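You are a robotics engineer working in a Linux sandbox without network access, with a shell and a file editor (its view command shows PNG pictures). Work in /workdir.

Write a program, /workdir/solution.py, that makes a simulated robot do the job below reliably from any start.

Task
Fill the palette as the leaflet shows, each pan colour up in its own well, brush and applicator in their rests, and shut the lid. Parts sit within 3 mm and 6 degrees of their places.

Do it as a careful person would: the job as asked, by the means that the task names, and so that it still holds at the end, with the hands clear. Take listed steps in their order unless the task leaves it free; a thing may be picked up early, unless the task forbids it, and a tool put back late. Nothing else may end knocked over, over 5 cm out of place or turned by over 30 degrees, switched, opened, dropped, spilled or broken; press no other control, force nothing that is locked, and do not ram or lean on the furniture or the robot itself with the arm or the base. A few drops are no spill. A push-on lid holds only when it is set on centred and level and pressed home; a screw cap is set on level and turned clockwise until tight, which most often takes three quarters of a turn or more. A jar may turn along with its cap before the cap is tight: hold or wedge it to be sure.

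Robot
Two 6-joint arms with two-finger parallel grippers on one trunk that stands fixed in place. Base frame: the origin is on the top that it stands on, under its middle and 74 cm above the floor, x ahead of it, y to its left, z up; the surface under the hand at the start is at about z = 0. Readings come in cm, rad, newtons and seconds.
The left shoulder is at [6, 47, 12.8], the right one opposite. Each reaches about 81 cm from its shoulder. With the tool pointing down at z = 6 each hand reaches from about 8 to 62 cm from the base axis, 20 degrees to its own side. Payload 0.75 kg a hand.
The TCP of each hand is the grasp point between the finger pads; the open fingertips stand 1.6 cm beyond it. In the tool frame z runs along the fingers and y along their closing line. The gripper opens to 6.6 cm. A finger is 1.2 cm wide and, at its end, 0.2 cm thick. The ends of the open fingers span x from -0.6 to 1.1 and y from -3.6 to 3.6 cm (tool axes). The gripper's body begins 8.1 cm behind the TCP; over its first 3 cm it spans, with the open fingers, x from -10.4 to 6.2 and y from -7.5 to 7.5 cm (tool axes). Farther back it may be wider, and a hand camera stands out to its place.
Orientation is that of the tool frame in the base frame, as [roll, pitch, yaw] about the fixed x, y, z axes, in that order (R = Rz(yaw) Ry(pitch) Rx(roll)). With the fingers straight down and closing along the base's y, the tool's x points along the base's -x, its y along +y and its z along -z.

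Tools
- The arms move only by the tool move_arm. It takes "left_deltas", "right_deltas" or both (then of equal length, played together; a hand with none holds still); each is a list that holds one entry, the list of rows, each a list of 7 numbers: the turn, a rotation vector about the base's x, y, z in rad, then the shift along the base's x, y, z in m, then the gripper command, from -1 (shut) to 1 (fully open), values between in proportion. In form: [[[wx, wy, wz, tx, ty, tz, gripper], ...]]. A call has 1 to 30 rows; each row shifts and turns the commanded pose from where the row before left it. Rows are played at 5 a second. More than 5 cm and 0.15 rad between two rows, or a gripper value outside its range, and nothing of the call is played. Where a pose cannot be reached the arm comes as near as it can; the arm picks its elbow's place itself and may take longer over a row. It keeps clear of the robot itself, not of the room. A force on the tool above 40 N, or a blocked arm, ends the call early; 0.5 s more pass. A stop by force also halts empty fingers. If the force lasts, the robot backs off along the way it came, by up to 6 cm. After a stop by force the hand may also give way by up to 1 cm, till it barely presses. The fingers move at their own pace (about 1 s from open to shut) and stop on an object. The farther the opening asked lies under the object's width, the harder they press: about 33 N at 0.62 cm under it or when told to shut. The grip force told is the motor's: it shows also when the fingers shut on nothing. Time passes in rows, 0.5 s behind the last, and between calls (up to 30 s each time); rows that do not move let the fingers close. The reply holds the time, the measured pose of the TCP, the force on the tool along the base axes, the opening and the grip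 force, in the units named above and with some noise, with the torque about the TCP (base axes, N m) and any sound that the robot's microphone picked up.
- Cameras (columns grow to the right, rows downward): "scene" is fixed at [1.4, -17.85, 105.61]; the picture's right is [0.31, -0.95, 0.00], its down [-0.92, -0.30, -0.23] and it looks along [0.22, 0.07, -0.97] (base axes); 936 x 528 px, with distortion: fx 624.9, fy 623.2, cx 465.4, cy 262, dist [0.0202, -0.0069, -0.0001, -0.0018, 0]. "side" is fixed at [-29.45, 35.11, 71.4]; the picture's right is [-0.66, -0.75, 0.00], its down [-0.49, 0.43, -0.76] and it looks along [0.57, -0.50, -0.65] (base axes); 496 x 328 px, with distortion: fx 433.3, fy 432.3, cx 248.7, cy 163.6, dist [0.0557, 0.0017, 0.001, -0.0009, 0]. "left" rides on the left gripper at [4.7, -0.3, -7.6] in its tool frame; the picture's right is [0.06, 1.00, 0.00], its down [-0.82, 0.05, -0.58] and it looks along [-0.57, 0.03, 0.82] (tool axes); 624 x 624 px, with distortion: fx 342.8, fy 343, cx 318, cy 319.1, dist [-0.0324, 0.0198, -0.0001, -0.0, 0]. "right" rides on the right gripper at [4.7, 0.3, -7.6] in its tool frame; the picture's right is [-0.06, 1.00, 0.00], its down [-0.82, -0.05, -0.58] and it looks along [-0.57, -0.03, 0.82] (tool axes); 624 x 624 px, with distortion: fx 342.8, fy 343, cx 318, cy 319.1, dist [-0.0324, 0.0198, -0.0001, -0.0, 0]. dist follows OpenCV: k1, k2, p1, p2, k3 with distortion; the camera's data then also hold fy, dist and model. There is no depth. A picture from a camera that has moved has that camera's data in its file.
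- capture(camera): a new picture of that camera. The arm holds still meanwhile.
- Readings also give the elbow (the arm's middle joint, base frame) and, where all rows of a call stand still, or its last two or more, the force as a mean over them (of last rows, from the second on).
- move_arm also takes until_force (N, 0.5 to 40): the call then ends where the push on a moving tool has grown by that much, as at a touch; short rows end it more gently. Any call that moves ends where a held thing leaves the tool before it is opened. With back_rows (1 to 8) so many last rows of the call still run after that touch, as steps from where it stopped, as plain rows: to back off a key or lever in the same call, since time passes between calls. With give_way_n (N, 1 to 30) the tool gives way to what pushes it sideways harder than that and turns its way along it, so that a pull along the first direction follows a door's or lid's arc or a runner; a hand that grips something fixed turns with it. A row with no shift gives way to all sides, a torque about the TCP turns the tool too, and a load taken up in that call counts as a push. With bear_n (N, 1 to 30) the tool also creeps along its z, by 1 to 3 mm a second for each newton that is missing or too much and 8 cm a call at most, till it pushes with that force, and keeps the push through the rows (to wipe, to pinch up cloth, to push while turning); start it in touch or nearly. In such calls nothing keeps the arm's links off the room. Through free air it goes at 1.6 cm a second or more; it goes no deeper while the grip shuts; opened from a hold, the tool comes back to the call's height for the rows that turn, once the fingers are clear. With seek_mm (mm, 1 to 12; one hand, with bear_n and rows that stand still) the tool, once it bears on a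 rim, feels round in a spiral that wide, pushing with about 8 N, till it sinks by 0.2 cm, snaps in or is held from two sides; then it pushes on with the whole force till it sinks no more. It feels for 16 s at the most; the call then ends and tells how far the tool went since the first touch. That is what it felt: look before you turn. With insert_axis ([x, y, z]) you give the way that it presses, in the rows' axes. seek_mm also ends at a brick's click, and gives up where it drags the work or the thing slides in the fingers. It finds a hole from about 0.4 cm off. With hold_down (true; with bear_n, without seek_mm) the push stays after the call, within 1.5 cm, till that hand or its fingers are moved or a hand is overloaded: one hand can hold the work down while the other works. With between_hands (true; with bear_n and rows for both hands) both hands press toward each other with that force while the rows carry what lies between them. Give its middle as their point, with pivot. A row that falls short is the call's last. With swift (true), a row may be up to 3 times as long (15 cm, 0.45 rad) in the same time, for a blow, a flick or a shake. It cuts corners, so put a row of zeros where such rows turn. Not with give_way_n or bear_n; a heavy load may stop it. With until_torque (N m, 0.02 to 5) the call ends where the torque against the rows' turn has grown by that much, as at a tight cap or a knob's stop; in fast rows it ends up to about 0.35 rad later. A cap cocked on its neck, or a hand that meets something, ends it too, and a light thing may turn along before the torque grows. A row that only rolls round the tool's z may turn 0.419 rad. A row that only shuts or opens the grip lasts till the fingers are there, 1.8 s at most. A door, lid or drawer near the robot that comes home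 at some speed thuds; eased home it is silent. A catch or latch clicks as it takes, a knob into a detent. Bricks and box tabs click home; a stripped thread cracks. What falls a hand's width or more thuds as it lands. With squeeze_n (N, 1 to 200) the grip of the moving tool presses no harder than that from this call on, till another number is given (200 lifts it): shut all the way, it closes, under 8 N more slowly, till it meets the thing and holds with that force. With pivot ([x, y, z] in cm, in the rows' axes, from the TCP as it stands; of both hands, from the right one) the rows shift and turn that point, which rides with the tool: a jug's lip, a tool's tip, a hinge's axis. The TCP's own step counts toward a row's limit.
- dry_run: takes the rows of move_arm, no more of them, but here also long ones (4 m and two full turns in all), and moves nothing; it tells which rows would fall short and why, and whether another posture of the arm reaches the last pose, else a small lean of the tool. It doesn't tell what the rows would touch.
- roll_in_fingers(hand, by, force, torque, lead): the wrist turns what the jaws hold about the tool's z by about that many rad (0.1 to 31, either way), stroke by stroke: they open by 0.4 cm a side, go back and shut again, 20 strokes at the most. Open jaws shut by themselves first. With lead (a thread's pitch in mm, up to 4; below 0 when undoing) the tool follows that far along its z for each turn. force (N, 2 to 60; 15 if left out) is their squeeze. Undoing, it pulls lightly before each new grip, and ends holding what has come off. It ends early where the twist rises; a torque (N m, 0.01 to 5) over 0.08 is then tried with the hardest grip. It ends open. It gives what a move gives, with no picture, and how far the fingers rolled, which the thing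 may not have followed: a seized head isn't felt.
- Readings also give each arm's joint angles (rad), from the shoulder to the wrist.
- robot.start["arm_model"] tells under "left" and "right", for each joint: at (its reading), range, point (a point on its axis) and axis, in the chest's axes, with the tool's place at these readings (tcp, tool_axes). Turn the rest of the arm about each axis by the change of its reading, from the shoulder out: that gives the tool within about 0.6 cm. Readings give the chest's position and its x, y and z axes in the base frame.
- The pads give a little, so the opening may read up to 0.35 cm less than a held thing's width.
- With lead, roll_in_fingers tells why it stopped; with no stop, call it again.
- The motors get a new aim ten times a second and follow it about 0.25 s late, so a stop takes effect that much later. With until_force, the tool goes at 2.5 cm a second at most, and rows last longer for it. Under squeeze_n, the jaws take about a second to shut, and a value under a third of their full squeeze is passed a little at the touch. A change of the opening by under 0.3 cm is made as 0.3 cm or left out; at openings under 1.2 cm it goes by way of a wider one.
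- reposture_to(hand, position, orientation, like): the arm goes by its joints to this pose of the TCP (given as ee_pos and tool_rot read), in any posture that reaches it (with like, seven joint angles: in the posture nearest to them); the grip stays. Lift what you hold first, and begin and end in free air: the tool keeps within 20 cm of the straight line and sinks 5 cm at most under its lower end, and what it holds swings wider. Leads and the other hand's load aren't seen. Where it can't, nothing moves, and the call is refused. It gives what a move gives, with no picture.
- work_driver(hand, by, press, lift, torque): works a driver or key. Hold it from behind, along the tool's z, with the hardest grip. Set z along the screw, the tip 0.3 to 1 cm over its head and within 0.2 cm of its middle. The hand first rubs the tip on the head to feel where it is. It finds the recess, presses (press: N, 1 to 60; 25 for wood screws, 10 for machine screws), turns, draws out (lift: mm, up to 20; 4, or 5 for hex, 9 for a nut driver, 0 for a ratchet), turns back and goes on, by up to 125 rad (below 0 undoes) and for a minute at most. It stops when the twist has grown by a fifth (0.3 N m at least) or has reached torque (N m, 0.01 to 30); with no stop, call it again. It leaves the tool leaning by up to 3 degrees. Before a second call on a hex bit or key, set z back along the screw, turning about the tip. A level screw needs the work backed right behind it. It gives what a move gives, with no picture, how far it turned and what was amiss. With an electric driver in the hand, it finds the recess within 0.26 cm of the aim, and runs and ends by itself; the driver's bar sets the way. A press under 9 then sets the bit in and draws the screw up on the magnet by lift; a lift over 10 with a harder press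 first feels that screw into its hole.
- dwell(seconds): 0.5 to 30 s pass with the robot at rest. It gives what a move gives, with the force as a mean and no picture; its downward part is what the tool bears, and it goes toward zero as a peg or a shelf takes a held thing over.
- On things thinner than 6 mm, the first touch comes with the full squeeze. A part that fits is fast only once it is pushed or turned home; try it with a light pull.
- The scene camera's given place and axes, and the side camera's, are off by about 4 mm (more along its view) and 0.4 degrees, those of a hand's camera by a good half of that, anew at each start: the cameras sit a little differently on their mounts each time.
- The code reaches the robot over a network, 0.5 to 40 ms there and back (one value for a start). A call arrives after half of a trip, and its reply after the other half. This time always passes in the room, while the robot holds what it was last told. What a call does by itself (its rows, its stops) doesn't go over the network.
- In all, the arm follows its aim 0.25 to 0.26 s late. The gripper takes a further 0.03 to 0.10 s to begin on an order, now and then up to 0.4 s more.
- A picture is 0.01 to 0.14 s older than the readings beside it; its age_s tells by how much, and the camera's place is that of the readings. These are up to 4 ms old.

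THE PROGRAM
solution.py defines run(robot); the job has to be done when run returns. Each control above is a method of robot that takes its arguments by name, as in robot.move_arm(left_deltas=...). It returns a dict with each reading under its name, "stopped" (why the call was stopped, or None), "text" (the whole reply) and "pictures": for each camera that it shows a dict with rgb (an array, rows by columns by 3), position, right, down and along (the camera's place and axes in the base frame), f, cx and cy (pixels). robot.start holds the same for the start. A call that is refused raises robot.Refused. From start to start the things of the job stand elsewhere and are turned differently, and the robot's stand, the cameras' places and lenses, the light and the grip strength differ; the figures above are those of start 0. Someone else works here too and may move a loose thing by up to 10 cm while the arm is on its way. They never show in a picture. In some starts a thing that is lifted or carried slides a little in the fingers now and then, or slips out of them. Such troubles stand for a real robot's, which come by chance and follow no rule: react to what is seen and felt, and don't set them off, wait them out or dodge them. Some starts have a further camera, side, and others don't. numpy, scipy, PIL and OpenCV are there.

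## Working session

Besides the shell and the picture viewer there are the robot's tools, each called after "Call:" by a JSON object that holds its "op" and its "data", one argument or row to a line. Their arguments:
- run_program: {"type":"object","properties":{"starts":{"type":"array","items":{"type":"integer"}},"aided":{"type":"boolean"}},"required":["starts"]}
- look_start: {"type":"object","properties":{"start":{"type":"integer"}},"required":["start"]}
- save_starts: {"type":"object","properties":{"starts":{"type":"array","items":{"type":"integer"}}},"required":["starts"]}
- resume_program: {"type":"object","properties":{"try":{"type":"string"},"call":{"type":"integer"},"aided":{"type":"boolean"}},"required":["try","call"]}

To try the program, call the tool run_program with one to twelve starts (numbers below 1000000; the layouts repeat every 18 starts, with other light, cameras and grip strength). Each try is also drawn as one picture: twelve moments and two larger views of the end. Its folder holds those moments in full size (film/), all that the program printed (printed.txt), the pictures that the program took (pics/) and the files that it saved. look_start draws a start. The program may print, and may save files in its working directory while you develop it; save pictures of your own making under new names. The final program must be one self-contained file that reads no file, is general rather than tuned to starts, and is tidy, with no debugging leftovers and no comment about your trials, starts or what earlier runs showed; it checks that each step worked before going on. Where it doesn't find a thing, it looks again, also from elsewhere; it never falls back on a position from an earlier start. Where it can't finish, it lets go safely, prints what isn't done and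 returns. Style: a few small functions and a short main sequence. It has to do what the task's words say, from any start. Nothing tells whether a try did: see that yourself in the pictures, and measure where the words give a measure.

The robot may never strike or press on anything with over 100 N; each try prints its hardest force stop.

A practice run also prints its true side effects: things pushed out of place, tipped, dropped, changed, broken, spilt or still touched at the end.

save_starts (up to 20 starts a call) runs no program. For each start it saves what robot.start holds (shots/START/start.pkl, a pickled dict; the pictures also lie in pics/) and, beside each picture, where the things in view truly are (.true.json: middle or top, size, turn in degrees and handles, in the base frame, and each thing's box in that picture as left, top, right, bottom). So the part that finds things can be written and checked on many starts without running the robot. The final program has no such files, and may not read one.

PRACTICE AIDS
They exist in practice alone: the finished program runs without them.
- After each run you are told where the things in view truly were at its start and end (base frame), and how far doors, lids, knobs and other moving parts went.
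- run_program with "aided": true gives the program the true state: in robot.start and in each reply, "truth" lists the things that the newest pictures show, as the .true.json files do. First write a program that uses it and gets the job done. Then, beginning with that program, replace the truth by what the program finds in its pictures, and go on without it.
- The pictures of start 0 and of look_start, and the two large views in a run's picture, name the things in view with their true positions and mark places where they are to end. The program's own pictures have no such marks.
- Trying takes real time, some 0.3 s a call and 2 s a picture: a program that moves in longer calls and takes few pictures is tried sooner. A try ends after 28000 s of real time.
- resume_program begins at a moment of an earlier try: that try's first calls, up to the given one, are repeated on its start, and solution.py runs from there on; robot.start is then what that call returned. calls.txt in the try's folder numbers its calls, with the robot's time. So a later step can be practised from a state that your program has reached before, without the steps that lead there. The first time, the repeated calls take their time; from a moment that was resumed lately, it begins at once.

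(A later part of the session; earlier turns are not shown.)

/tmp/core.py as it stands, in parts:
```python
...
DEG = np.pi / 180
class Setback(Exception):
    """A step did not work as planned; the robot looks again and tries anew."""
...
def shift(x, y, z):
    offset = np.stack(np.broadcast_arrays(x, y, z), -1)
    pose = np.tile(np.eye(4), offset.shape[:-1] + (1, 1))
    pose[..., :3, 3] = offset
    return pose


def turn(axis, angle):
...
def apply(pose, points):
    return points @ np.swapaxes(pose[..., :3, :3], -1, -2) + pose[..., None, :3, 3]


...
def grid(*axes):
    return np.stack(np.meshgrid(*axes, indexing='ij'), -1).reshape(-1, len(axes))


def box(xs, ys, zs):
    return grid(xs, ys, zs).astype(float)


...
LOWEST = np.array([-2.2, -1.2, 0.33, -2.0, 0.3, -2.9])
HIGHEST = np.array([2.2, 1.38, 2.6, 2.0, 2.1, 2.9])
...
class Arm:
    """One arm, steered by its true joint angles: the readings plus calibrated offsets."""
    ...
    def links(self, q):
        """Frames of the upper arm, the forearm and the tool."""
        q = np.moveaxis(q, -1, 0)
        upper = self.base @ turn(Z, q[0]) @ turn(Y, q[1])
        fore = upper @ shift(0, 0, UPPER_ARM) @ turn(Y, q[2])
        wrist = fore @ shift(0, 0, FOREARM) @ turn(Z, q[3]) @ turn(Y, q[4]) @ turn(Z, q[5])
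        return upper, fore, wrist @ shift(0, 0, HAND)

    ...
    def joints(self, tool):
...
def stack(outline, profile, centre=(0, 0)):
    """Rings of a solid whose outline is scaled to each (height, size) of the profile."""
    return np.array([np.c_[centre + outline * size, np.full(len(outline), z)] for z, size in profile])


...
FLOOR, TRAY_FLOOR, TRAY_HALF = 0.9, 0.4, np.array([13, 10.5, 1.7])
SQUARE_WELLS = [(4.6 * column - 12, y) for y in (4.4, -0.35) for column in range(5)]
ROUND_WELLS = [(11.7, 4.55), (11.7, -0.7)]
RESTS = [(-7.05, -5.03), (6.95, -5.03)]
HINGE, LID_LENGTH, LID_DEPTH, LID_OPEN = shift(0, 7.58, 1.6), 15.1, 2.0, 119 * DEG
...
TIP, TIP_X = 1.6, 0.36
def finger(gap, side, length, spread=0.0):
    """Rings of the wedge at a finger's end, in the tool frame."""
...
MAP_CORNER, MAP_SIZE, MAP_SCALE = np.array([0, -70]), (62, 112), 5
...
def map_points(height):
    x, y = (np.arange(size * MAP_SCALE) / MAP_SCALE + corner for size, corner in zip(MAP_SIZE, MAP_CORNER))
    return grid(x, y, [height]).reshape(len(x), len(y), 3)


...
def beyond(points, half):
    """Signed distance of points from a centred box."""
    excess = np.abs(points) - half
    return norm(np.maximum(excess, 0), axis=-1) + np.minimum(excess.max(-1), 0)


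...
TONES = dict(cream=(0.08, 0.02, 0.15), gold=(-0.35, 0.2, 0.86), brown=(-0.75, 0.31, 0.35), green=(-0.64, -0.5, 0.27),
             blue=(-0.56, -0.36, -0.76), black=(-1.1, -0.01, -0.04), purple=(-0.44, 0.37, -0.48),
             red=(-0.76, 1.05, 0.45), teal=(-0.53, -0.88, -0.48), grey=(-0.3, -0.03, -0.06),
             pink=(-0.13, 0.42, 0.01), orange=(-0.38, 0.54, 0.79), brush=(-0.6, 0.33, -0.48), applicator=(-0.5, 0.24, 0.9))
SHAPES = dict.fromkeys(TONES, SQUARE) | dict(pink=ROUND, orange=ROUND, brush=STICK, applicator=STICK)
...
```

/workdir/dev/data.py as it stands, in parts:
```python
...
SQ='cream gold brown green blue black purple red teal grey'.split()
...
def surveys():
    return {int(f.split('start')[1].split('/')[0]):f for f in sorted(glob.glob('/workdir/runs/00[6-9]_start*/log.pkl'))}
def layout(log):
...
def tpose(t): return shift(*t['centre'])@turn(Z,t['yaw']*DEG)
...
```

View /tmp/m0.png

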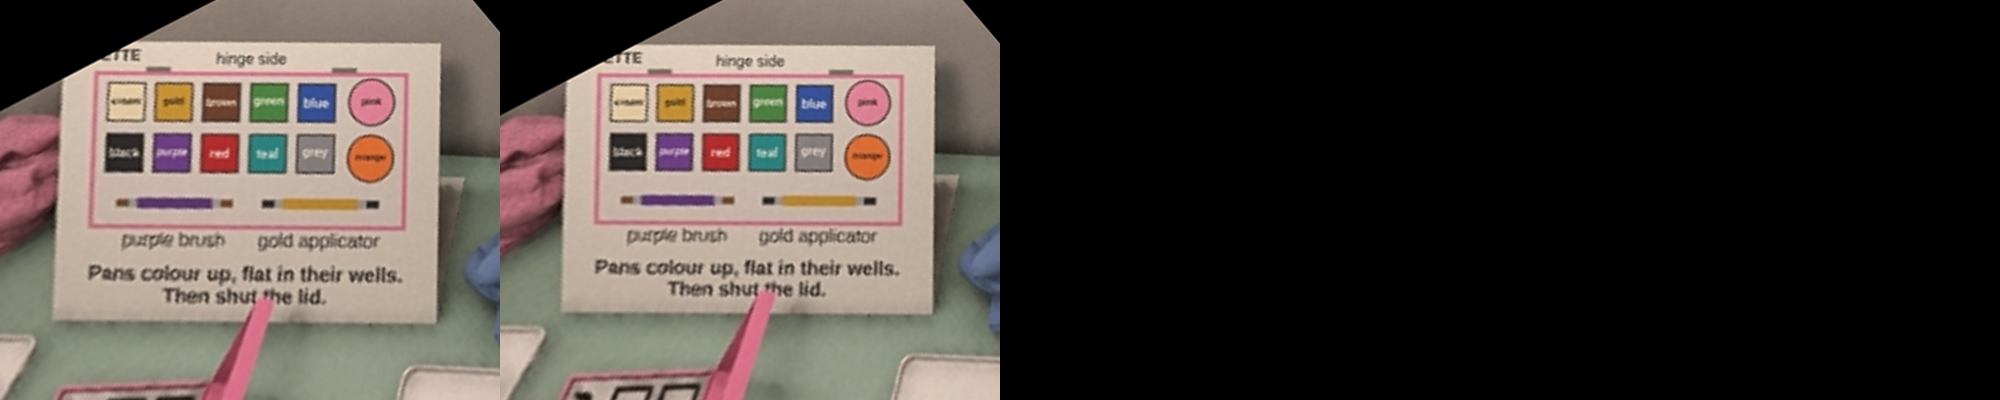

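```bash
cd /workdir/src && python - <<'E'
import json,glob
S={}
for f in glob.glob('../shots/*/pics/*.true.json'):
    for t in json.load(open(f))['things']:
        S.setdefault(t['name'],[]).append((t['centre'],t.get('size'),t.get('foot_top_z')))
for k,v in S.items():
    if 'pan' not in k: print(k,len(v),v[0],max((x[2] or [0,0])[1] for x in v))
E
cat > g_bench.py <<'E'
# ---------------------------------------------------------------- what is known of the table

CLUTTER_HEIGHT = 7


class Part:
    def __init__(self, name):
        self.name, self.shape = name, SHAPES[name]
        self.pose = None
        self.home = None
        self.seated = False


class Bench:
    """The poses of the palette, the trays, the leaflet and the parts, and a map of the room beside other clutter."""

    def __init__(self):
        self.parts = [Part(name) for name in TONES]
        self.palette = self.leaflet = self.room = None
        self.lid_angle = LID_OPEN
        self.trays, self.cradles = [], []

    def lid(self, angle=None):
        pose = self.palette @ HINGE @ turn(X, -(self.lid_angle if angle is None else angle))
        return pose @ shift(0, -7.7, LID_DEPTH / 2), np.array([15.3, 7.8, LID_DEPTH / 2])

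    def floor_at(self, pose):
        inside = any(beyond((inv(tray) @ pose)[:2, 3], TRAY_HALF[:2]) < 0 for tray in self.trays)
        return TRAY_FLOOR * inside

    def move_palette(self, pose):
        for part in self.parts:
            if part.seated:
                part.pose = pose @ inv(self.palette) @ part.pose
        self.palette = pose

    def tall_things(self, floor):
        """Boxes (pose, half size) round the table, the robot's pole and feet, and the leaflet."""
        things = [(shift(30, 0, floor - 5), (90, 120, 5)), (shift(1, 0, 0), (5, 5, 8)), (shift(-4, 0, 0), (8, 3, 60)),
                  (shift(6, 47, 0), (9, 9, 7)), (shift(6, -47, 0), (9, 9, 7))]
        return things + ([(self.leaflet @ shift(0, -3.5, -3), (21.5, 15.5, 3))] if self.leaflet is not None else [])

    def obstacles(self, without):
        things = self.tall_things(-0.3) + [self.lid(), (self.palette, (15.2, 7.4, 1.3))]
        for tray in self.trays:
            for side in (-1, 1):
                things += [(tray @ shift(side * (TRAY_HALF[0] - 0.2), 0, 0), TRAY_HALF * (0, 1, 1) + (0.2, 0, 0)),
                           (tray @ shift(0, side * (TRAY_HALF[1] - 0.2), 0), TRAY_HALF * (1, 0, 1) + (0, 0.2, 0))]
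        things += [(pose @ shift(side * 4.3, 0, -0.4), (1.8, 0.8, 0.7)) for pose in self.cradles for side in (-1, 1)]
        return things + [(part.pose, part.shape.half) for part in self.parts if part is not without and part.pose is not None]

    def room_at(self, points):
        cells = np.clip(((points[..., :2] - MAP_CORNER) * MAP_SCALE).astype(int), 0, np.array(self.room.shape) - 1)
        return self.room[cells[..., 0], cells[..., 1]]


E
cat > h_plan.py <<'E'
# ---------------------------------------------------------------- planning

TILTS = np.arange(-40, 41, 10) * DEG
RELAY_COST = 3.0


def skin(*spans):
    """Points about 2 cm apart on the surface of a box."""
    points = grid(*(np.linspace(low, high, int((high - low) / 2.2) + 2) for low, high in spans))
    return points[np.isclose(points[..., None], spans).any((1, 2))]


BODY = np.vstack([skin((-3, 3), (-7.5, 7.5), (-10, -8.1)), skin((-3, 3), (-3, 3), (-22, -12)),
                  skin((-11, -5), (-2.1, 2.1), (-13.5, -9.6)), skin((4.2, 6.2), (-1, 1), (-9.4, -7.3))])
LIMB = grid([0], [0], np.arange(9, 31, 3))


def tightness(bench, arm, q, gap, obstacles, load=np.zeros((0, 3))):
    """How near the arm and its load (points in the tool frame) come to things; 1 where just a margin is left."""
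    fingers = np.vstack([finger(gap, side, back, 0.13 * (back > 3))[0]
                         for side in (-1, 1) for back in (0, 0.7, 1.5, 3, 4.5, 6.5)])
    hand = np.vstack([fingers, BODY, load])
    upper, fore, tool = arm.links(q)
    points = np.concatenate([apply(tool, hand), apply(fore, LIMB), apply(upper, LIMB[2:])], -2)
    limbs = np.arange(points.shape[-2]) >= len(hand)
    margin = np.full(len(limbs), 1.2)
    margin[:len(fingers)] = 0.15 + 0.13 * (TIP - fingers[:, 2])

    def strain(distance):
        return (margin / np.maximum(distance - 4 * limbs, 0.01)).max(-1) ** 2
    total = strain(np.maximum(bench.room_at(points), points[..., 2] - CLUTTER_HEIGHT))
    for pose, half in obstacles:
        extent = np.abs(pose[:3, :3]) @ half
        near = points[..., 2] < pose[2, 3] + extent[2] + 3 + 5 * limbs
        distance = np.full(near.shape, 99.)
        distance[near] = beyond(apply(inv(pose), points[near]), half)
        total += strain(distance)
    return total


def effort(bench, arm, paths, gap, obstacles):
    """The cost of each path of tool poses (..., waypoint, 4, 4): infinite if out of reach or too tight."""
    q = arm.joints(paths)
    slack = np.minimum(q - LOWEST, HIGHEST - q).min((-1, -2))
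    cost = np.full(slack.shape, np.inf)
    tight = tightness(bench, arm, q[slack > 0], gap, obstacles).max(-1)
    cost[slack > 0] = np.where(tight < 1.6, 3 * tight, np.inf)
    return cost + np.exp(-10 * np.maximum(slack, 0))


def grasps(shape):
    """The tool's pose in a part's frame for each of the tilts, with the fingertips' lowest corner at the same depth."""
    tips = shift(0.3 * np.tan(TILTS), 0, 0.5 * np.abs(np.sin(TILTS)) - shape.tip_depth)
    return tips @ turn(Y, np.pi - TILTS) @ shift(-TIP_X, 0, -TIP)


def approach(tool):
    """The way to a grasp: along the tool to just above it, then straight down."""
    near = shift(0, 0, 1.5) @ tool
    return np.stack([near @ shift(0, 0, -6), near @ shift(0, 0, -3), near, tool], -3)


def handling(bench, arm, part, poses):
    """The cost of taking or leaving the part at each pose with each tilt."""
    awkward = (TILTS / (25 * DEG)) ** 2 * np.where(TILTS > 0, 1, 0.7)
    paths = approach(poses[..., None, :, :] @ grasps(part.shape))
    return awkward + effort(bench, arm, paths, 2 * part.shape.half[1] + 1, bench.obstacles(part))


def free_spots(bench, arms, part):
    """Poses (spot, heading) on the bare table where the part could be left for a moment."""
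    spots = grid(np.arange(8, 52, 2.), np.arange(-50, 31, 2.), [part.shape.half[2]])
    poses = shift(*spots.T)[:, None] @ turn(Z, np.arange(12) * 30 * DEG)
    rim = apply(poses, grid(np.linspace(-1, 1, 5), [-1, 1], [0]) * part.shape.half)
    room = bench.room_at(rim)
    for pose, half in bench.obstacles(part)[1:] + [(tray, TRAY_HALF) for tray in bench.trays]:
        room = np.minimum(room, beyond(apply(inv(pose), rim), half))
    return poses, room.min(-1) > 1.8


def plan_move(bench, arms, part):
    """The next move for a part: (arm, pose to take it at, grasp, pose to leave it at, whether that is its home).

    Where no arm can bring it home in one go, it is left on the table where an arm can take it on from.
    """
    starts, homes = part.pose @ part.shape.turns, bench.palette @ part.home @ part.shape.turns
    take = np.array([handling(bench, arm, part, starts) for arm in arms])
    give = np.array([handling(bench, arm, part, homes) for arm in arms])
    direct = take.min(1) + give.min(1)
    who, tilt = np.unravel_index(direct.argmin(), direct.shape)
    cost, goal, home = direct.min(), homes[give[who, :, tilt].argmin()], True
    if cost > RELAY_COST + take.min() + give.min() + 1:
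        poses, free = free_spots(bench, arms, part)
        reach = sum(norm(poses[:, 0, :2, 3] - arms[k].base[:2, 3], axis=1) ** 4 for k in
                    (take.min((1, 2)).argmin(), give.min((1, 2)).argmin()))
        spots = np.argsort(np.where(free.any(1), reach, np.inf))[:60:2]
        poses, free = poses[spots], free[spots]
        stop = np.where(free[..., None], [handling(bench, arm, part, poses) for arm in arms], np.inf)
        onward = (stop + give.min(1)[:, None, None]).min((0, 3))
        period = 12 // min(12, len(part.shape.turns))
        onward = np.tile(onward.reshape(len(poses), -1, period).min(1), 12 // period)
        relay = RELAY_COST + take.min(1)[:, None, None] + stop + onward[..., None]
        if relay.min() < cost:
            who, spot, heading, tilt = np.unravel_index(relay.argmin(), relay.shape)
            cost, goal, home = relay.min(), poses[spot, heading], False
    if not np.isfinite(cost):
        raise Setback(f'no way was found to take the {part.name} to its place')
    return arms[who], starts[take[who, :, tilt].argmin()], grasps(part.shape)[tilt], goal, home, cost


E
cd ../dev; cat > lay18.py <<'E'
from data import *
import json
def truth18(i):
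    log=[dict(truth=json.load(open(f))['things']) for f in glob.glob(f'../shots/{i}/pics/*.true.json')]
    S=surveys()
    if i+18 in S: log+=pickle.load(open(S[i+18],'rb'))[0]
    lay=layout(log)
    extra={5:[(31.4,-41,1.1,-177),(31.6,8,1.1,-87),(45.2,-32.1,.7,-99),(30.9,20.4,1.1,-87),(40.6,8.5,1.1,-87),(42.3,-41.5,1.1,-117),(36.3,-38.5,1.1,-27),(39.9,20.9,1.1,-87),(31.3,14.2,1.1,-87),(41.3,-51.5,1.1,-91)]}
    if i in extra: lay.update({k:dict(centre=e[:3],yaw=e[3]) for k,e in zip(SQ,extra[i])})
    return lay
ORDER='cream gold brown green blue black purple red teal grey'.split()
HOMES={k:shift(*w,FLOOR+.7) for k,w in zip(ORDER+['pink','orange'],SQUARE_WELLS+ROUND_WELLS)}|{k:shift(*w,FLOOR+1.05) for k,w in zip(('brush','applicator'),RESTS)}
class Rb: start=pickle.load(open('../shots/0/start.pkl','rb'))
def bench18(i):
    lay=truth18(i); b=Bench(); b.palette=tpose(lay['palette'])@shift(0,0,-1.2)
    for p in b.parts: p.pose=tpose(lay[p.name]); p.home=HOMES[p.name]
    b.cradles=[p.pose for p in b.parts[-2:]]
    b.trays=[c@shift(0,9.45,-1.4)@turn(Z,np.pi/2) for c in b.cradles]
    y=lay['brush']['centre'][1]+44.5
    b.leaflet=shift(56.8,-14.5+y,16.3)@turn(Z,-np.pi/2)@turn(X,62*DEG)
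    P=map_points(0)[...,:2]-[0,y]
    b.room=np.maximum(0,np.minimum.reduce([norm(P-[55,18],axis=-1)-8,norm(P-[56,-48],axis=-1)-9.5,beyond(P-[32,42],(12,11)),beyond(P-[30,-72],(16,12)),beyond(P-[60,-14.5],(11,21))]))
    return b
if __name__=='__main__':
  import time
  arms=[Arm(Rb,s) for s in ('left','right')]
  for i in map(int,sys.argv[1:]):
    b=bench18(i); o=f'{i}:'; t=time.time()
    for p in b.parts:
        o+=' '+p.name[:3]
        for leg in range(3):
            try: arm,st,g,goal,home,c=plan_move(b,arms,p)
            except Setback: o+=' FAIL'; break
            o+=f"{arm.side[0].upper()}{np.degrees(np.arcsin(g[0,2])):.0f}"+(f"[{c:.0f}]" if c>4 else '')+('' if home else f">({goal[0,3]:.0f},{goal[1,3]:.0f})")
            p.pose=goal
            if home: break
    print(o,f'{time.time()-t:.0f}s',flush=True)
E
(python lay18.py 0 1 2 3 4 5 6 7 8 > /tmp/a.txt 2>&1 & python lay18.py 9 10 11 12 13 14 15 16 17 > /tmp/b.txt 2>&1; wait); cat /tmp/a.txt /tmp/b.txt
```

```text
cream colour palette 72 ([26.2, -10.1, 1.2], [30.4, 14.8, 2.3], [0.0, 2.3]) 2.3
lip brush 72 ([24.1, -44.5, 1.4], [11.2, 0.9, 0.9], [0.9, 2.0]) 2.0
sponge applicator 72 ([23.7, 15.0, 1.4], [11.2, 0.9, 0.9], [0.9, 2.0]) 2.0
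palette lid 36 ([23.4, 1.8, 7.7], None, None) 0
folded pyjama top 8 ([32.5, 42.2, 3.1], [21.5, 24.4, 2.1], [2.1, 4.1]) 4.1
0: creR-10 golL-20[11]>(14,16)R20[5] broR-10 greL0[9]>(14,16)R20[5] bluL-20[13]>(14,16)R20[5] blaR-10 purR0 redL20[5] teaL20[5] greR0 pinR-10 oraL30[8] bruR0 appL0[10]>(12,16)R20[5] 49s
1: creR-10 golR-20 broR-10 greL0[6]>(24,-2)R-10 bluL0[7]>(24,-2)R-10 blaR0 purR-20[6] redL-30[6] teaL-30[6] greR0 pinR-10 oraL-20 bruR0 appR-30[5] 24s
2: creR-10 golL20 broR-10 greL20[4] bluL20[4] blaR0 purR0 redL10 teaL10 greR0 pinR-10 oraL-10 bruR0 appL0 2s
3: creR-10 gol FAIL broR-10 greL0 blu FAIL blaR0 purR0 redL10 teaL-10[8]>(8,22)L10 greR0 pinR-10 oraL20[5] bruR0 appL-10[10]>(12,16)R20[5] 21s
4: creR-20 golR-20 broR20[6] greL0[6]>(20,-4)R-10 bluL0[7]>(20,-4)R-10 blaR-10 purR0 redL0[6]>(20,-4)R0 teaR-30[5] greR0 pinR-10 oraL0[6]>(22,-4)R0 bruR0 appR-20 43s
5: creR-20[4] golR-20 bro FAIL greL0[6]>(24,-2)R-10 bluL0[7]>(24,-2)R-10 blaR-20[6] purR40[12] redL0[6]>(24,-2)R0 teaL-30[5] greR0 pinR-10 oraL20 bruR0 appR-20[4] 39s
6: creR20 golL-30[10]>(10,22)L0 broR-10 greL0[12]>(14,18)R20[7] blu FAIL blaR0 purR0 redL10 teaL20[5] greR0 pinR-10 oraL30[8] bruR0 appL-10[12]>(14,18)R20[6] 22s
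7: creR-10 golR-20[5] broR-10 greL-10[10]>(10,8)R-10 bluR-30[8] blaR-10 purR0 redL-10[10]>(10,8)R-10 teaR30[7] greR0 pinR-10[4] oraR30[8] bruR0 appR20 24s
8: creR-10 golL-10[9]>(8,14)R-20[5] broR-10 greL0[9]>(8,14)R-20[5] bluL-10[10]>(8,14)R-20[5] blaR0 purR0 redL20[6] teaL0[8]>(14,12)R10 greR0 pinR-10 oraL0[8]>(14,12)R10 bruR0 appR20[5] 23s
9: creR-10 golR-10 broR-10 greL-10[8]>(10,8)R-10 bluR-20[6] blaR0 purR-10 redL0[8]>(14,10)R10 teaL-30[6] greR0 pinR-10 oraL10 bruR0 appR20[5] 26s
10: creR-10 golR-10 broR-10 greL0[7]>(18,-6)R-10 bluL0[7]>(18,-6)R-10 blaR0 purR-10 redL-20[4] teaR-30[5] greR0 pinR-10 oraL0[6]>(18,-6)R0 bruR0 appR-20 33s
11: creR-10 golL-30[5] bro FAIL greL-10 bluL-10 blaR-20[7] purR-10 redL-10 teaL0 greR0 pinR-10 oraL-10 bruR0 appL0 2s
12: creR-10 golR-10 broR-10 greL0[7]>(20,-4)R-10 bluL0[7]>(20,-4)R-10 blaR0 purR0 redL-20[5] teaR-30[5] greR0 pinR-10 oraL0[6]>(20,-4)R0 bruR0 appR30[5] 38s
13: creR-30[12]>(10,-28)R-10 golR-10 broR-30[6] greL-20 bluL-10 blaR0 purR0 redL-20[4] teaL-10 greR0 pinR-10 oraL0 bruR0 appL0 9s
14: creR-10 golR-20 broR-10 greL20[4] bluL20[4] blaR0 purR0 redL10 teaL10 greR0 pinR-10 oraL10 bruR0 appL0 3s
15: creR-10 golR-10 broR20[6] greR-30[6] bluR-20[4] blaR0 purR0 redL0[7]>(20,-6)R0 teaR-20 greR0 pinR-10 oraR-30[5] bruR0 appR10 15s
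16: creR-10 golR-10 broR-10 greL30[7] bluL30[6] blaR0 pur FAIL redL20 teaL10 greR0 pinR-10 oraL-10 bruR0 appL0 2s
17: creR-10 golR20[4] broR-10 greL0[7]>(14,10)R-10 bluL0[8]>(14,10)R-10 blaR-10 purR0 redL0[7]>(16,8)R0 teaR30[7] greR0 pinR-10 oraL0[7]>(14,10)R-10 bruR0 appR-20 54s
```

```bash
cd /workdir; ls; ls src dev; wc -l src/*.py dev/*.py; cat src/a_geom.py src/b_arm.py
```

```text
dev
pics
runs
shots
solution.py
src
start0
dev:
ba.pkl
ba.py
base.py
cam.py
col.py
data.py
fing.py
grip.py
kin.py
lag.py
lay18.py
m2.py
mont.py
r1.py
r2.py
t1.py
t2.py
t3.py
t4.py

src:
a_geom.py
b_arm.py
b_shapes.py
c_view.py
d_fit.py
e_find.py
f_leaf.py
g_bench.py
h_plan.py
   64 src/a_geom.py
  124 src/b_arm.py
   82 src/b_shapes.py
   55 src/c_view.py
   80 src/d_fit.py
   86 src/e_find.py
   13 src/f_leaf.py
   56 src/g_bench.py
  110 src/h_plan.py
  128 dev/ba.py
   39 dev/base.py
   23 dev/cam.py
   17 dev/col.py
   32 dev/data.py
   51 dev/fing.py
   24 dev/grip.py
   43 dev/kin.py
   11 dev/lag.py
   37 dev/lay18.py
    8 dev/m2.py
   15 dev/mont.py
    9 dev/r1.py
   12 dev/r2.py
   14 dev/t1.py
   19 dev/t2.py
   19 dev/t3.py
   18 dev/t4.py
 1189 total
"""Fills the make-up palette as its leaflet shows and shuts the lid.

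Lengths are in cm, angles in rad, poses are 4 x 4 matrices in the robot's base frame.
"""
import cv2
import numpy as np
from numpy.linalg import inv, norm
from scipy.ndimage import map_coordinates
from scipy.optimize import least_squares, linear_sum_assignment
from scipy.spatial.transform import Rotation

X, Y, Z = range(3)
DEG = np.pi / 180


class Setback(Exception):
    """A step did not work as planned; the robot looks again and tries anew."""


# ---------------------------------------------------------------- geometry

def shift(x, y, z):
    offset = np.stack(np.broadcast_arrays(x, y, z), -1)
    pose = np.tile(np.eye(4), offset.shape[:-1] + (1, 1))
    pose[..., :3, 3] = offset
    return pose


def turn(axis, angle):
    pose = np.tile(np.eye(4), np.shape(angle) + (1, 1))
    i, j = (axis + 1) % 3, (axis + 2) % 3
    pose[..., i, i] = pose[..., j, j] = np.cos(angle)
    pose[..., j, i] = np.sin(angle)
    pose[..., i, j] = -np.sin(angle)
    return pose


def pose_of(step):
    """The pose that a step (x, y, z, rotation vector) leads to."""
    pose = shift(*step[:3])
    pose[:3, :3] = cv2.Rodrigues(np.array(step[3:], float))[0]
    return pose


def step_of(pose):
    return np.concatenate([pose[..., :3, 3], Rotation.from_matrix(pose[..., :3, :3]).as_rotvec()], -1)


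def apply(pose, points):
    return points @ np.swapaxes(pose[..., :3, :3], -1, -2) + pose[..., None, :3, 3]


def yaw_of(pose):
    return np.arctan2(pose[1, 0], pose[0, 0])


def grid(*axes):
    return np.stack(np.meshgrid(*axes, indexing='ij'), -1).reshape(-1, len(axes))


def box(xs, ys, zs):
    return grid(xs, ys, zs).astype(float)


# ---------------------------------------------------------------- arms

UPPER_ARM, FOREARM, HAND, FULL_GAP = 30.58, 30.0, 19.98, 6.6
LOWEST = np.array([-2.2, -1.2, 0.33, -2.0, 0.3, -2.9])
HIGHEST = np.array([2.2, 1.38, 2.6, 2.0, 2.1, 2.9])
FRICTION = np.array([6.5, 11, 8.5, 3.5, 5, 15]) * 1e-3


class Arm:
    """One arm, steered by its true joint angles: the readings plus calibrated offsets."""

    def __init__(self, robot, side):
        self.robot, self.side = robot, side
        self.base = shift(6, 47 if side == 'left' else -47, 12.8)
        self.offset = np.zeros(6)
        self.lag = np.array([-FRICTION, FRICTION])
        self.way = np.ones(6, int)
        self.opening = FULL_GAP
        self.command = None
        self.note(robot.start)
        self.mount = inv(self.read) @ camera_pose(robot.start['pictures'][side])

    def links(self, q):
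        """Frames of the upper arm, the forearm and the tool."""
        q = np.moveaxis(q, -1, 0)
        upper = self.base @ turn(Z, q[0]) @ turn(Y, q[1])
        fore = upper @ shift(0, 0, UPPER_ARM) @ turn(Y, q[2])
        wrist = fore @ shift(0, 0, FOREARM) @ turn(Z, q[3]) @ turn(Y, q[4]) @ turn(Z, q[5])
        return upper, fore, wrist @ shift(0, 0, HAND)

    def tool(self, q=None):
        return self.links(self.q if q is None else q)[2]

    def joints(self, tool):
        x, y, z = np.moveaxis((inv(self.base) @ tool @ shift(0, 0, -HAND))[..., :3, 3], -1, 0)
        cosine = (x * x + y * y + z * z - UPPER_ARM ** 2 - FOREARM ** 2) / (2 * UPPER_ARM * FOREARM)
        bend = np.arccos(np.clip(cosine, -1, 1))
        waist = np.arctan2(y, x)
        lean = np.arctan2(np.hypot(x, y), z) - np.arctan2(FOREARM * np.sin(bend), UPPER_ARM + FOREARM * np.cos(bend))
        wrist = turn(Y, -lean - bend) @ turn(Z, -waist) @ tool
        return np.stack([waist, lean, bend, np.arctan2(wrist[..., 1, 2], wrist[..., 0, 2]),
                         np.arccos(np.clip(wrist[..., 2, 2], -1, 1)),
                         np.arctan2(wrist[..., 2, 1], -wrist[..., 2, 0])], -1)

    @property
    def q(self):
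        return self.joints(self.read) + self.offset

    def note(self, reply):
        self.reply = reply
        self.read = shift(*reply[self.side + '_ee_pos'])
        self.read[:3, :3] = Rotation.from_euler('xyz', reply[self.side + '_tool_rot']).as_matrix()
        self.gap = reply[self.side + '_finger_gap']

    def sag(self, q):
        """How far the command must lead each joint to bear the arm's weight."""
        fore, hand = np.sin(q[..., 1] + q[..., 2]), np.sin(q[..., 1] + q[..., 2] + q[..., 4])
        elbow = -0.0115 * fore - 0.004 * hand
        return np.stack([0 * fore, -0.015 * np.sin(q[..., 1]) + elbow, elbow, 0 * fore, 0.005 + 0 * fore, 0 * fore], -1)

    def play(self, rows, **options):
        """Plays rows of (shift, rotation vector); a call that ends early leaves the command unknown."""
        rows = [[*row[3:], *(row[:3] / 100), 2 * self.opening / FULL_GAP - 1] for row in np.array(rows, float)]
        for first in range(0, len(rows), 30):
            self.note(self.robot.move_arm(**{self.side + '_deltas': [rows[first:first + 30]]}, **options))
            if self.reply['stopped'] or 'out of reach' in self.reply['text']:
                self.command = None
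                raise Setback(f"the {self.side} arm stopped: {self.reply['stopped'] or 'out of reach'}")

    def grip(self, opening, **options):
        self.opening = min(opening, FULL_GAP)
        self.play(np.zeros((1, 6)), **options)

    def regain(self):
        """Backs off into free air and makes the command known again."""
        inward = self.base[:3, 3] - self.read[:3, 3]
        inward *= [1, 1, 0] / norm(inward) * (6 if self.q[2] < 0.6 else 0)
        self.play([[0, 0, 0.5, 0, 0, 0]] * 2 + [[*(inward / 3 + [0, 0, 1]), 0, 0, 0]] * 3)
        goal = self.read
        self.note(self.robot.reposture_to(hand=self.side, position=list(goal[:3, 3]),
                                          orientation=list(Rotation.from_matrix(goal[:3, :3]).as_euler('xyz')),
                                          like=self.reply[self.side + '_joint angles']))
        self.command = self.joints(goal)

    def follow(self, path, pace=1.0, **options):
        """Moves through joint waypoints, leading each joint by its sag and friction."""
        start = self.q
        path = np.array([start, *path])
        moves = np.abs(np.diff(path, axis=0)) > 2e-4 * np.array([1, 1, 1, 3, 3, 10])
        ways, commands = self.way.copy(), [self.command]
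        for before, q, moving in zip(path, path[1:], moves):
            ways[moving] = (q > before)[moving]
            commands.append(np.where(moving, q - self.offset + self.sag(q) + self.lag[ways, range(6)], commands[-1]))
        self.play(self.rows(np.array(commands), pace), **options)
        self.command, self.way = commands[-1], ways
        self.lag[ways, range(6)] += 0.6 * moves[-1] * np.clip(path[-1] - self.q, -0.02, 0.02)

    def rows(self, commands, pace):
        """Rows that lead through the commands, easing in and out."""
        def between(poses):
            spins = Rotation.from_matrix(poses[1:, :3, :3] @ np.swapaxes(poses[:-1, :3, :3], 1, 2)).as_rotvec()
            return np.hstack([np.diff(poses[:, :3, 3], axis=0), spins])
        dense = densify(commands, 0.02)
        steps = between(self.tool(dense))
        length = np.r_[0, np.cumsum(np.maximum(norm(steps[:, :3], axis=1) / 4.5, norm(steps[:, 3:], axis=1) / 0.135))]
        length /= pace
        count = int(length[-1]) + (3 if length[-1] > 1 else 1)
        eased = np.cumsum(np.r_[0, [min(k + 1, count - k, 3) for k in range(count)]])
        marks = eased / eased[-1] * length[-1]
        return between(self.tool(np.stack([np.interp(marks, length, joint) for joint in dense.T], -1)))


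def densify(path, step):
    legs = [np.linspace(a, b, 2 + int(np.abs(b - a).max() / step))[1:] for a, b in zip(path, path[1:])]
    return np.vstack([path[:1], *legs])


def camera_pose(picture):
    pose = shift(*picture['position'])
    axes = np.array([picture['right'], picture['down'], picture['along']]).T
    pose[:3, :3] = Rotation.from_matrix(axes).as_matrix()
    return pose
```

```bash
cd /workdir; cat src/b_shapes.py src/c_view.py src/d_fit.py
```

```text
# ---------------------------------------------------------------- shapes

def edges_of(rings, creases=(), upright=True, spacing=0.35):
    """Points along the edges of a solid that is given as a stack of anticlockwise polygons.

    Each comes with its edge's direction and the normals of the two faces that meet there.
    An edge shows where one of these faces the camera; a crease shows also where both do.
    """
    rings = np.array(rings, float)
    around, along = np.roll(rings, -1, 1) - rings, np.diff(rings, axis=0)
    faces = np.cross(around[1:] + around[:-1], along)
    lid = np.cross(around[:1], np.roll(around[:1], -1, 1))
    last = lid if along.sum(0)[0] @ lid[0, 0] > 1e-6 else -lid
    crease = np.isin(np.arange(len(rings)), creases)[:, None, None] + 0 * rings
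    edges = np.stack([rings, around, np.vstack([-lid, faces]), np.vstack([faces, last]), crease], -2)
    if upright:
        edges = np.vstack([edges, np.stack([rings[:-1], along, np.roll(faces, 1, 1), faces, 0 * along], -2)])
    edges = edges.reshape(-1, 5, 3)
    counts = np.ceil(norm(edges[:, 1], axis=1) / spacing).astype(int)
    edges = np.repeat(edges, counts, 0)
    edges[:, 0] += edges[:, 1] * np.concatenate([(np.arange(n) + 1.5) / (n + 2) for n in counts])[:, None]
    return edges


def stack(outline, profile, centre=(0, 0)):
    """Rings of a solid whose outline is scaled to each (height, size) of the profile."""
    return np.array([np.c_[centre + outline * size, np.full(len(outline), z)] for z, size in profile])


BLOCK = np.array([[1, -1], [1, 1], [-1, 1], [-1, -1]])
CIRCLE = np.array([[np.cos(angle), np.sin(angle)] for angle in np.arange(28) * np.pi / 14]) * 1.003


class Shape:
    """A kind of part. Its origin is its middle; the fingers close along its y."""

    def __init__(self, rings, creases, half, turns, tip_depth):
        self.edges, self.corners = edges_of(rings, creases), rings.reshape(-1, 3)
        self.half, self.tip_depth = np.array(half), tip_depth
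        self.turns = turn(Z, np.arange(turns) * 2 * np.pi / turns)


STICK_END = [(3.6, 0.45), (3.61, 0.4), (4.4, 0.34), (4.85, 0.41), (5.6, 0.22)]
SQUARE = Shape(stack(BLOCK, [(-0.685, 1.485), (0.685, 1.485)]), [1], (1.5, 1.5, 0.7), 4, 0.0)
ROUND = Shape(stack(CIRCLE, [(-0.685, 1.89), (0.685, 1.89)]), [1], (1.9, 1.9, 0.7), 24, 0.0)
STICK = Shape(stack(CIRCLE, [(-z, r) for z, r in STICK_END[::-1]] + STICK_END)[..., [2, 0, 1]],
              [2, 4, 5, 7], (5.6, 0.45, 0.45), 2, 0.33)

FLOOR, TRAY_FLOOR, TRAY_HALF = 0.9, 0.4, np.array([13, 10.5, 1.7])
SQUARE_WELLS = [(4.6 * column - 12, y) for y in (4.4, -0.35) for column in range(5)]
ROUND_WELLS = [(11.7, 4.55), (11.7, -0.7)]
RESTS = [(-7.05, -5.03), (6.95, -5.03)]
HINGE, LID_LENGTH, LID_DEPTH, LID_OPEN = shift(0, 7.58, 1.6), 15.1, 2.0, 119 * DEG


def palette_edges():
    def well(outline, centre, outer, inner, height):
        return stack(outline, [(FLOOR, outer), (FLOOR + height, outer), (FLOOR + height, inner), (FLOOR, inner)], centre)

    def post(centre, half, height):
        return stack(BLOCK * half, [(FLOOR, 1), (FLOOR + height, 1)], centre)
    wells = [well(BLOCK, centre, 1.857, 1.556, 0.56) for centre in SQUARE_WELLS]
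    wells += [well(CIRCLE, centre, 2.31, 1.955, 0.51) for centre in ROUND_WELLS]
    posts = [post((x + dx, y), (0.15, 0.7), 1.27) for x, y in RESTS for dx in (-5.9, 5.9)]
    posts += [post((x + dx, y + dy), (0.3, 0.145), 1.19) for x, y in RESTS for dx, dy in BLOCK * (2.8, 0.655)]
    return np.vstack([edges_of(rings, upright=False) for rings in wells] + [edges_of(rings) for rings in posts])


PALETTE = palette_edges()
TIP, TIP_X = 1.6, 0.36


def finger(gap, side, length, spread=0.0):
    """Rings of the wedge at a finger's end, in the tool frame."""
    rings = []
    for back in (length, 0):
        half_x, thickness = 0.507 + (0.189 + spread) * back, 0.19 + 0.39 * back
        centre = TIP_X + 0.021 * back, side * (gap + thickness) / 2
        rings.append(stack(BLOCK * (half_x, thickness / 2), [(TIP - back, 1)], centre)[0])
    return np.array(rings)


# ---------------------------------------------------------------- pictures

MAP_CORNER, MAP_SIZE, MAP_SCALE = np.array([0, -70]), (62, 112), 5
CHANNELS = np.array([[1 / 3, 1, 0.5], [1 / 3, -1, 0.5], [1 / 3, 0, -1]], np.float32)


class View:
    """A picture, the pose it was taken from, and the solids (clouds of corners) that hide parts of it."""

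    def __init__(self, picture, pose, blockers=()):
        self.picture, self.pose, self.blockers = picture, pose, list(blockers)
        self.rgb = picture['rgb'].astype(np.float32)
        self.smooth = cv2.GaussianBlur(self.rgb @ CHANNELS, (0, 0), 0.7)

    def project(self, points, camera=None):
        lens = self.picture
        x, y, depth = np.moveaxis(apply(inv(self.pose if camera is None else camera), points), -1, 0)
        x, y = x / np.maximum(depth, 0.5), y / np.maximum(depth, 0.5)
        k1, k2, p1, p2 = lens['dist'][:4]
        r2 = np.minimum(x * x + y * y, 2.5)
        radial = 1 + k1 * r2 + k2 * r2 * r2 + 2 * (p1 * y + p2 * x)
        return np.stack([lens['f'] * (x * radial + p2 * r2) + lens['cx'],
                         lens['fy'] * (y * radial + p1 * r2) + lens['cy']], -1)

    def slopes(self, border):
        """Relative change of each channel along the columns and the rows, with an empty border."""
        soft = cv2.GaussianBlur(self.smooth, (0, 0), 0.8)
        slopes = np.stack(np.gradient(soft, axis=(1, 0)), -1) / (soft[..., :1, None] + 15)
        return np.pad(slopes, [(border, border)] * 2 + [(0, 0)] * 2)

    def open_sight(self, blockers=()):
        """1 where the picture shows what lies behind the blockers, else 0."""
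        mask = np.zeros(self.rgb.shape[:2], np.uint8)
        mask[2:-2, 2:-2] = 1
        for corners in [*self.blockers, *blockers]:
            cv2.fillConvexPoly(mask, cv2.convexHull(self.project(corners).round().astype(np.int32)), 0)
        return mask

    def from_above(self, height):
        """The picture redrawn as a map of the table at that height (rows along x), and where it holds."""
        pixels = self.project(map_points(height))
        mask = self.open_sight()
        blurred = cv2.GaussianBlur(self.rgb, (0, 0), 0.1 * self.picture['f'] / self.pose[2, 3] / MAP_SCALE + 0.3)
        return sample(blurred, pixels), sample(mask, pixels) > 0


def map_points(height):
    x, y = (np.arange(size * MAP_SCALE) / MAP_SCALE + corner for size, corner in zip(MAP_SIZE, MAP_CORNER))
    return grid(x, y, [height]).reshape(len(x), len(y), 3)


def sample(image, pixels):
    return cv2.remap(image, pixels.astype(np.float32), None, cv2.INTER_LINEAR)


def seen_edges(view, edges, pose, mask):
    """The edge points that the view shows: in the solid's frame, as pixels, and their outward normals."""
    to_eye = (inv(pose) @ view.pose)[:3, 3] - edges[:, 0]
    facing = np.einsum('ijk,ik->ji', edges[:, 2:4], to_eye) > 0
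    edges = edges[(facing[0] != facing[1]) | (facing[0] & (edges[:, 4, 0] > 0))]
    units = edges[:, 1:4] / (norm(edges[:, 1:4], axis=2, keepdims=True) + 1e-9)
    points = edges[:, 0]
    pixels, ahead, outside = view.project(apply(pose, np.array([
        points, points + 0.01 * units[:, 0], points + 0.01 * (units[:, 1] + units[:, 2])])))
    normals = (ahead - pixels) @ [[0, 1], [-1, 0]]
    normals *= np.where(((outside - pixels) * normals).sum(1) > 0, 1, -1)[:, None] / (norm(normals, axis=1)[:, None] + 1e-9)
    shown = sample(mask, pixels[None] + normals * np.array([-1, 3])[:, None, None]).all(0) if len(points) else []
    return points[shown], pixels[shown], normals[shown]


def contrast(change, dark):
    """Strength of a change of colour; round a dark solid only a step up in brightness counts."""
    return change[..., 0] if dark else norm(change, axis=-1)


def best_shift(slopes, pixels, normals, reach, dark):
    """The score and the shift, up to reach pixels, that lays most edge points on edges of the picture."""
    votes, thin = 0, len(pixels) // 200 + 1
    for (u, v), normal in zip(pixels[::thin].round().astype(int), normals[::thin].astype(np.float32)):
        patch = slopes[v:v + 2 * reach + 1, u:u + 2 * reach + 1]
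        across, along = (contrast(patch @ way, dark) for way in (normal, normal[::-1] * np.float32([1, -1])))
        votes = votes + np.tanh(30 * np.maximum(across - np.abs(along), 0)) * thin
    _, top, _, where = cv2.minMaxLoc(cv2.GaussianBlur(votes, (0, 0), 1))
    return top / (len(pixels) + 10), np.array(where) - reach


def nearest_edges(view, pixels, normals, radius, dark):
    """The strongest edge within the radius along each normal, and whether there is one."""
    steps = np.arange(-radius - 1, radius + 1.1, 0.5)
    profile = sample(view.smooth, pixels[:, None] + steps[:, None] * normals[:, None])
    strength = contrast(profile[:, 2:] - profile[:, :-2], dark) / (profile[..., :1].mean(1) + 15)
    steps = steps[1:-1]
    best = np.clip((strength * (1 - 0.4 * (steps / radius) ** 2)).argmax(1), 1, len(steps) - 2)
    before, peak, after = np.take_along_axis(strength, best[:, None] + [-1, 0, 1], 1).T
    offset = steps[best] + 0.5 * np.clip(0.5 * (before - after) / np.minimum(before - 2 * peak + after, -1e-9), -1, 1)
    return pixels + offset[:, None] * normals, (peak > 0.018) & (peak >= np.maximum(before, after))


def softened(residuals, scale):
    return residuals / np.sqrt(1 + (residuals / scale) ** 2)


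class Fit:
    """A solid's pose, fitted to the edges in a view.

    slack is how far the pose may be from the best of the guesses (x, y, z, turns about them, in the solid's
    frame), reach how many pixels it may be off. support is the share of its visible outline that was found.
    """

    def __init__(self, view, edges, guesses, slack, reach, dark=False, blockers=()):
        self.view, self.support, self.count = view, 0, 0
        mask, slopes = view.open_sight(blockers), view.slopes(reach)
        tries = [(guess, *seen_edges(view, edges, guess, mask)) for guess in np.reshape(guesses, (-1, 4, 4))]
        tries = [(*best_shift(slopes, *t[2:], reach, dark), *t) for t in tries if len(t[1]) >= 10]
        if not tries:
            return
        _, moved, guess, self.points, pixels, self.normals = max(tries, key=lambda t: t[0])
        self.found, step = pixels + moved, np.zeros(6)
        for scale, radius in ((50, 5), (2, 3), (1.2, 2), (1, 2), (0.8, None)):
            step = least_squares(lambda s: np.r_[softened(self.misfit(guess @ pose_of(s * slack)), scale), s],
                                 step, method='lm', xtol=1e-4, ftol=1e-4).x
            self.pose = guess @ pose_of(step * slack)
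            if radius:
                points, pixels, normals = seen_edges(view, edges, self.pose, mask)
                if len(points) < 10:
                    return
                found, sharp = nearest_edges(view, pixels, normals, radius, dark)
                self.points, self.found, self.normals = points[sharp], found[sharp], normals[sharp]
        self.count = int((np.abs(self.misfit(self.pose)) < 1).sum())
        self.support = self.count / len(points)

    def misfit(self, pose, camera=None):
        return ((self.view.project(apply(pose, self.points), camera) - self.found) * self.normals).sum(1)
```

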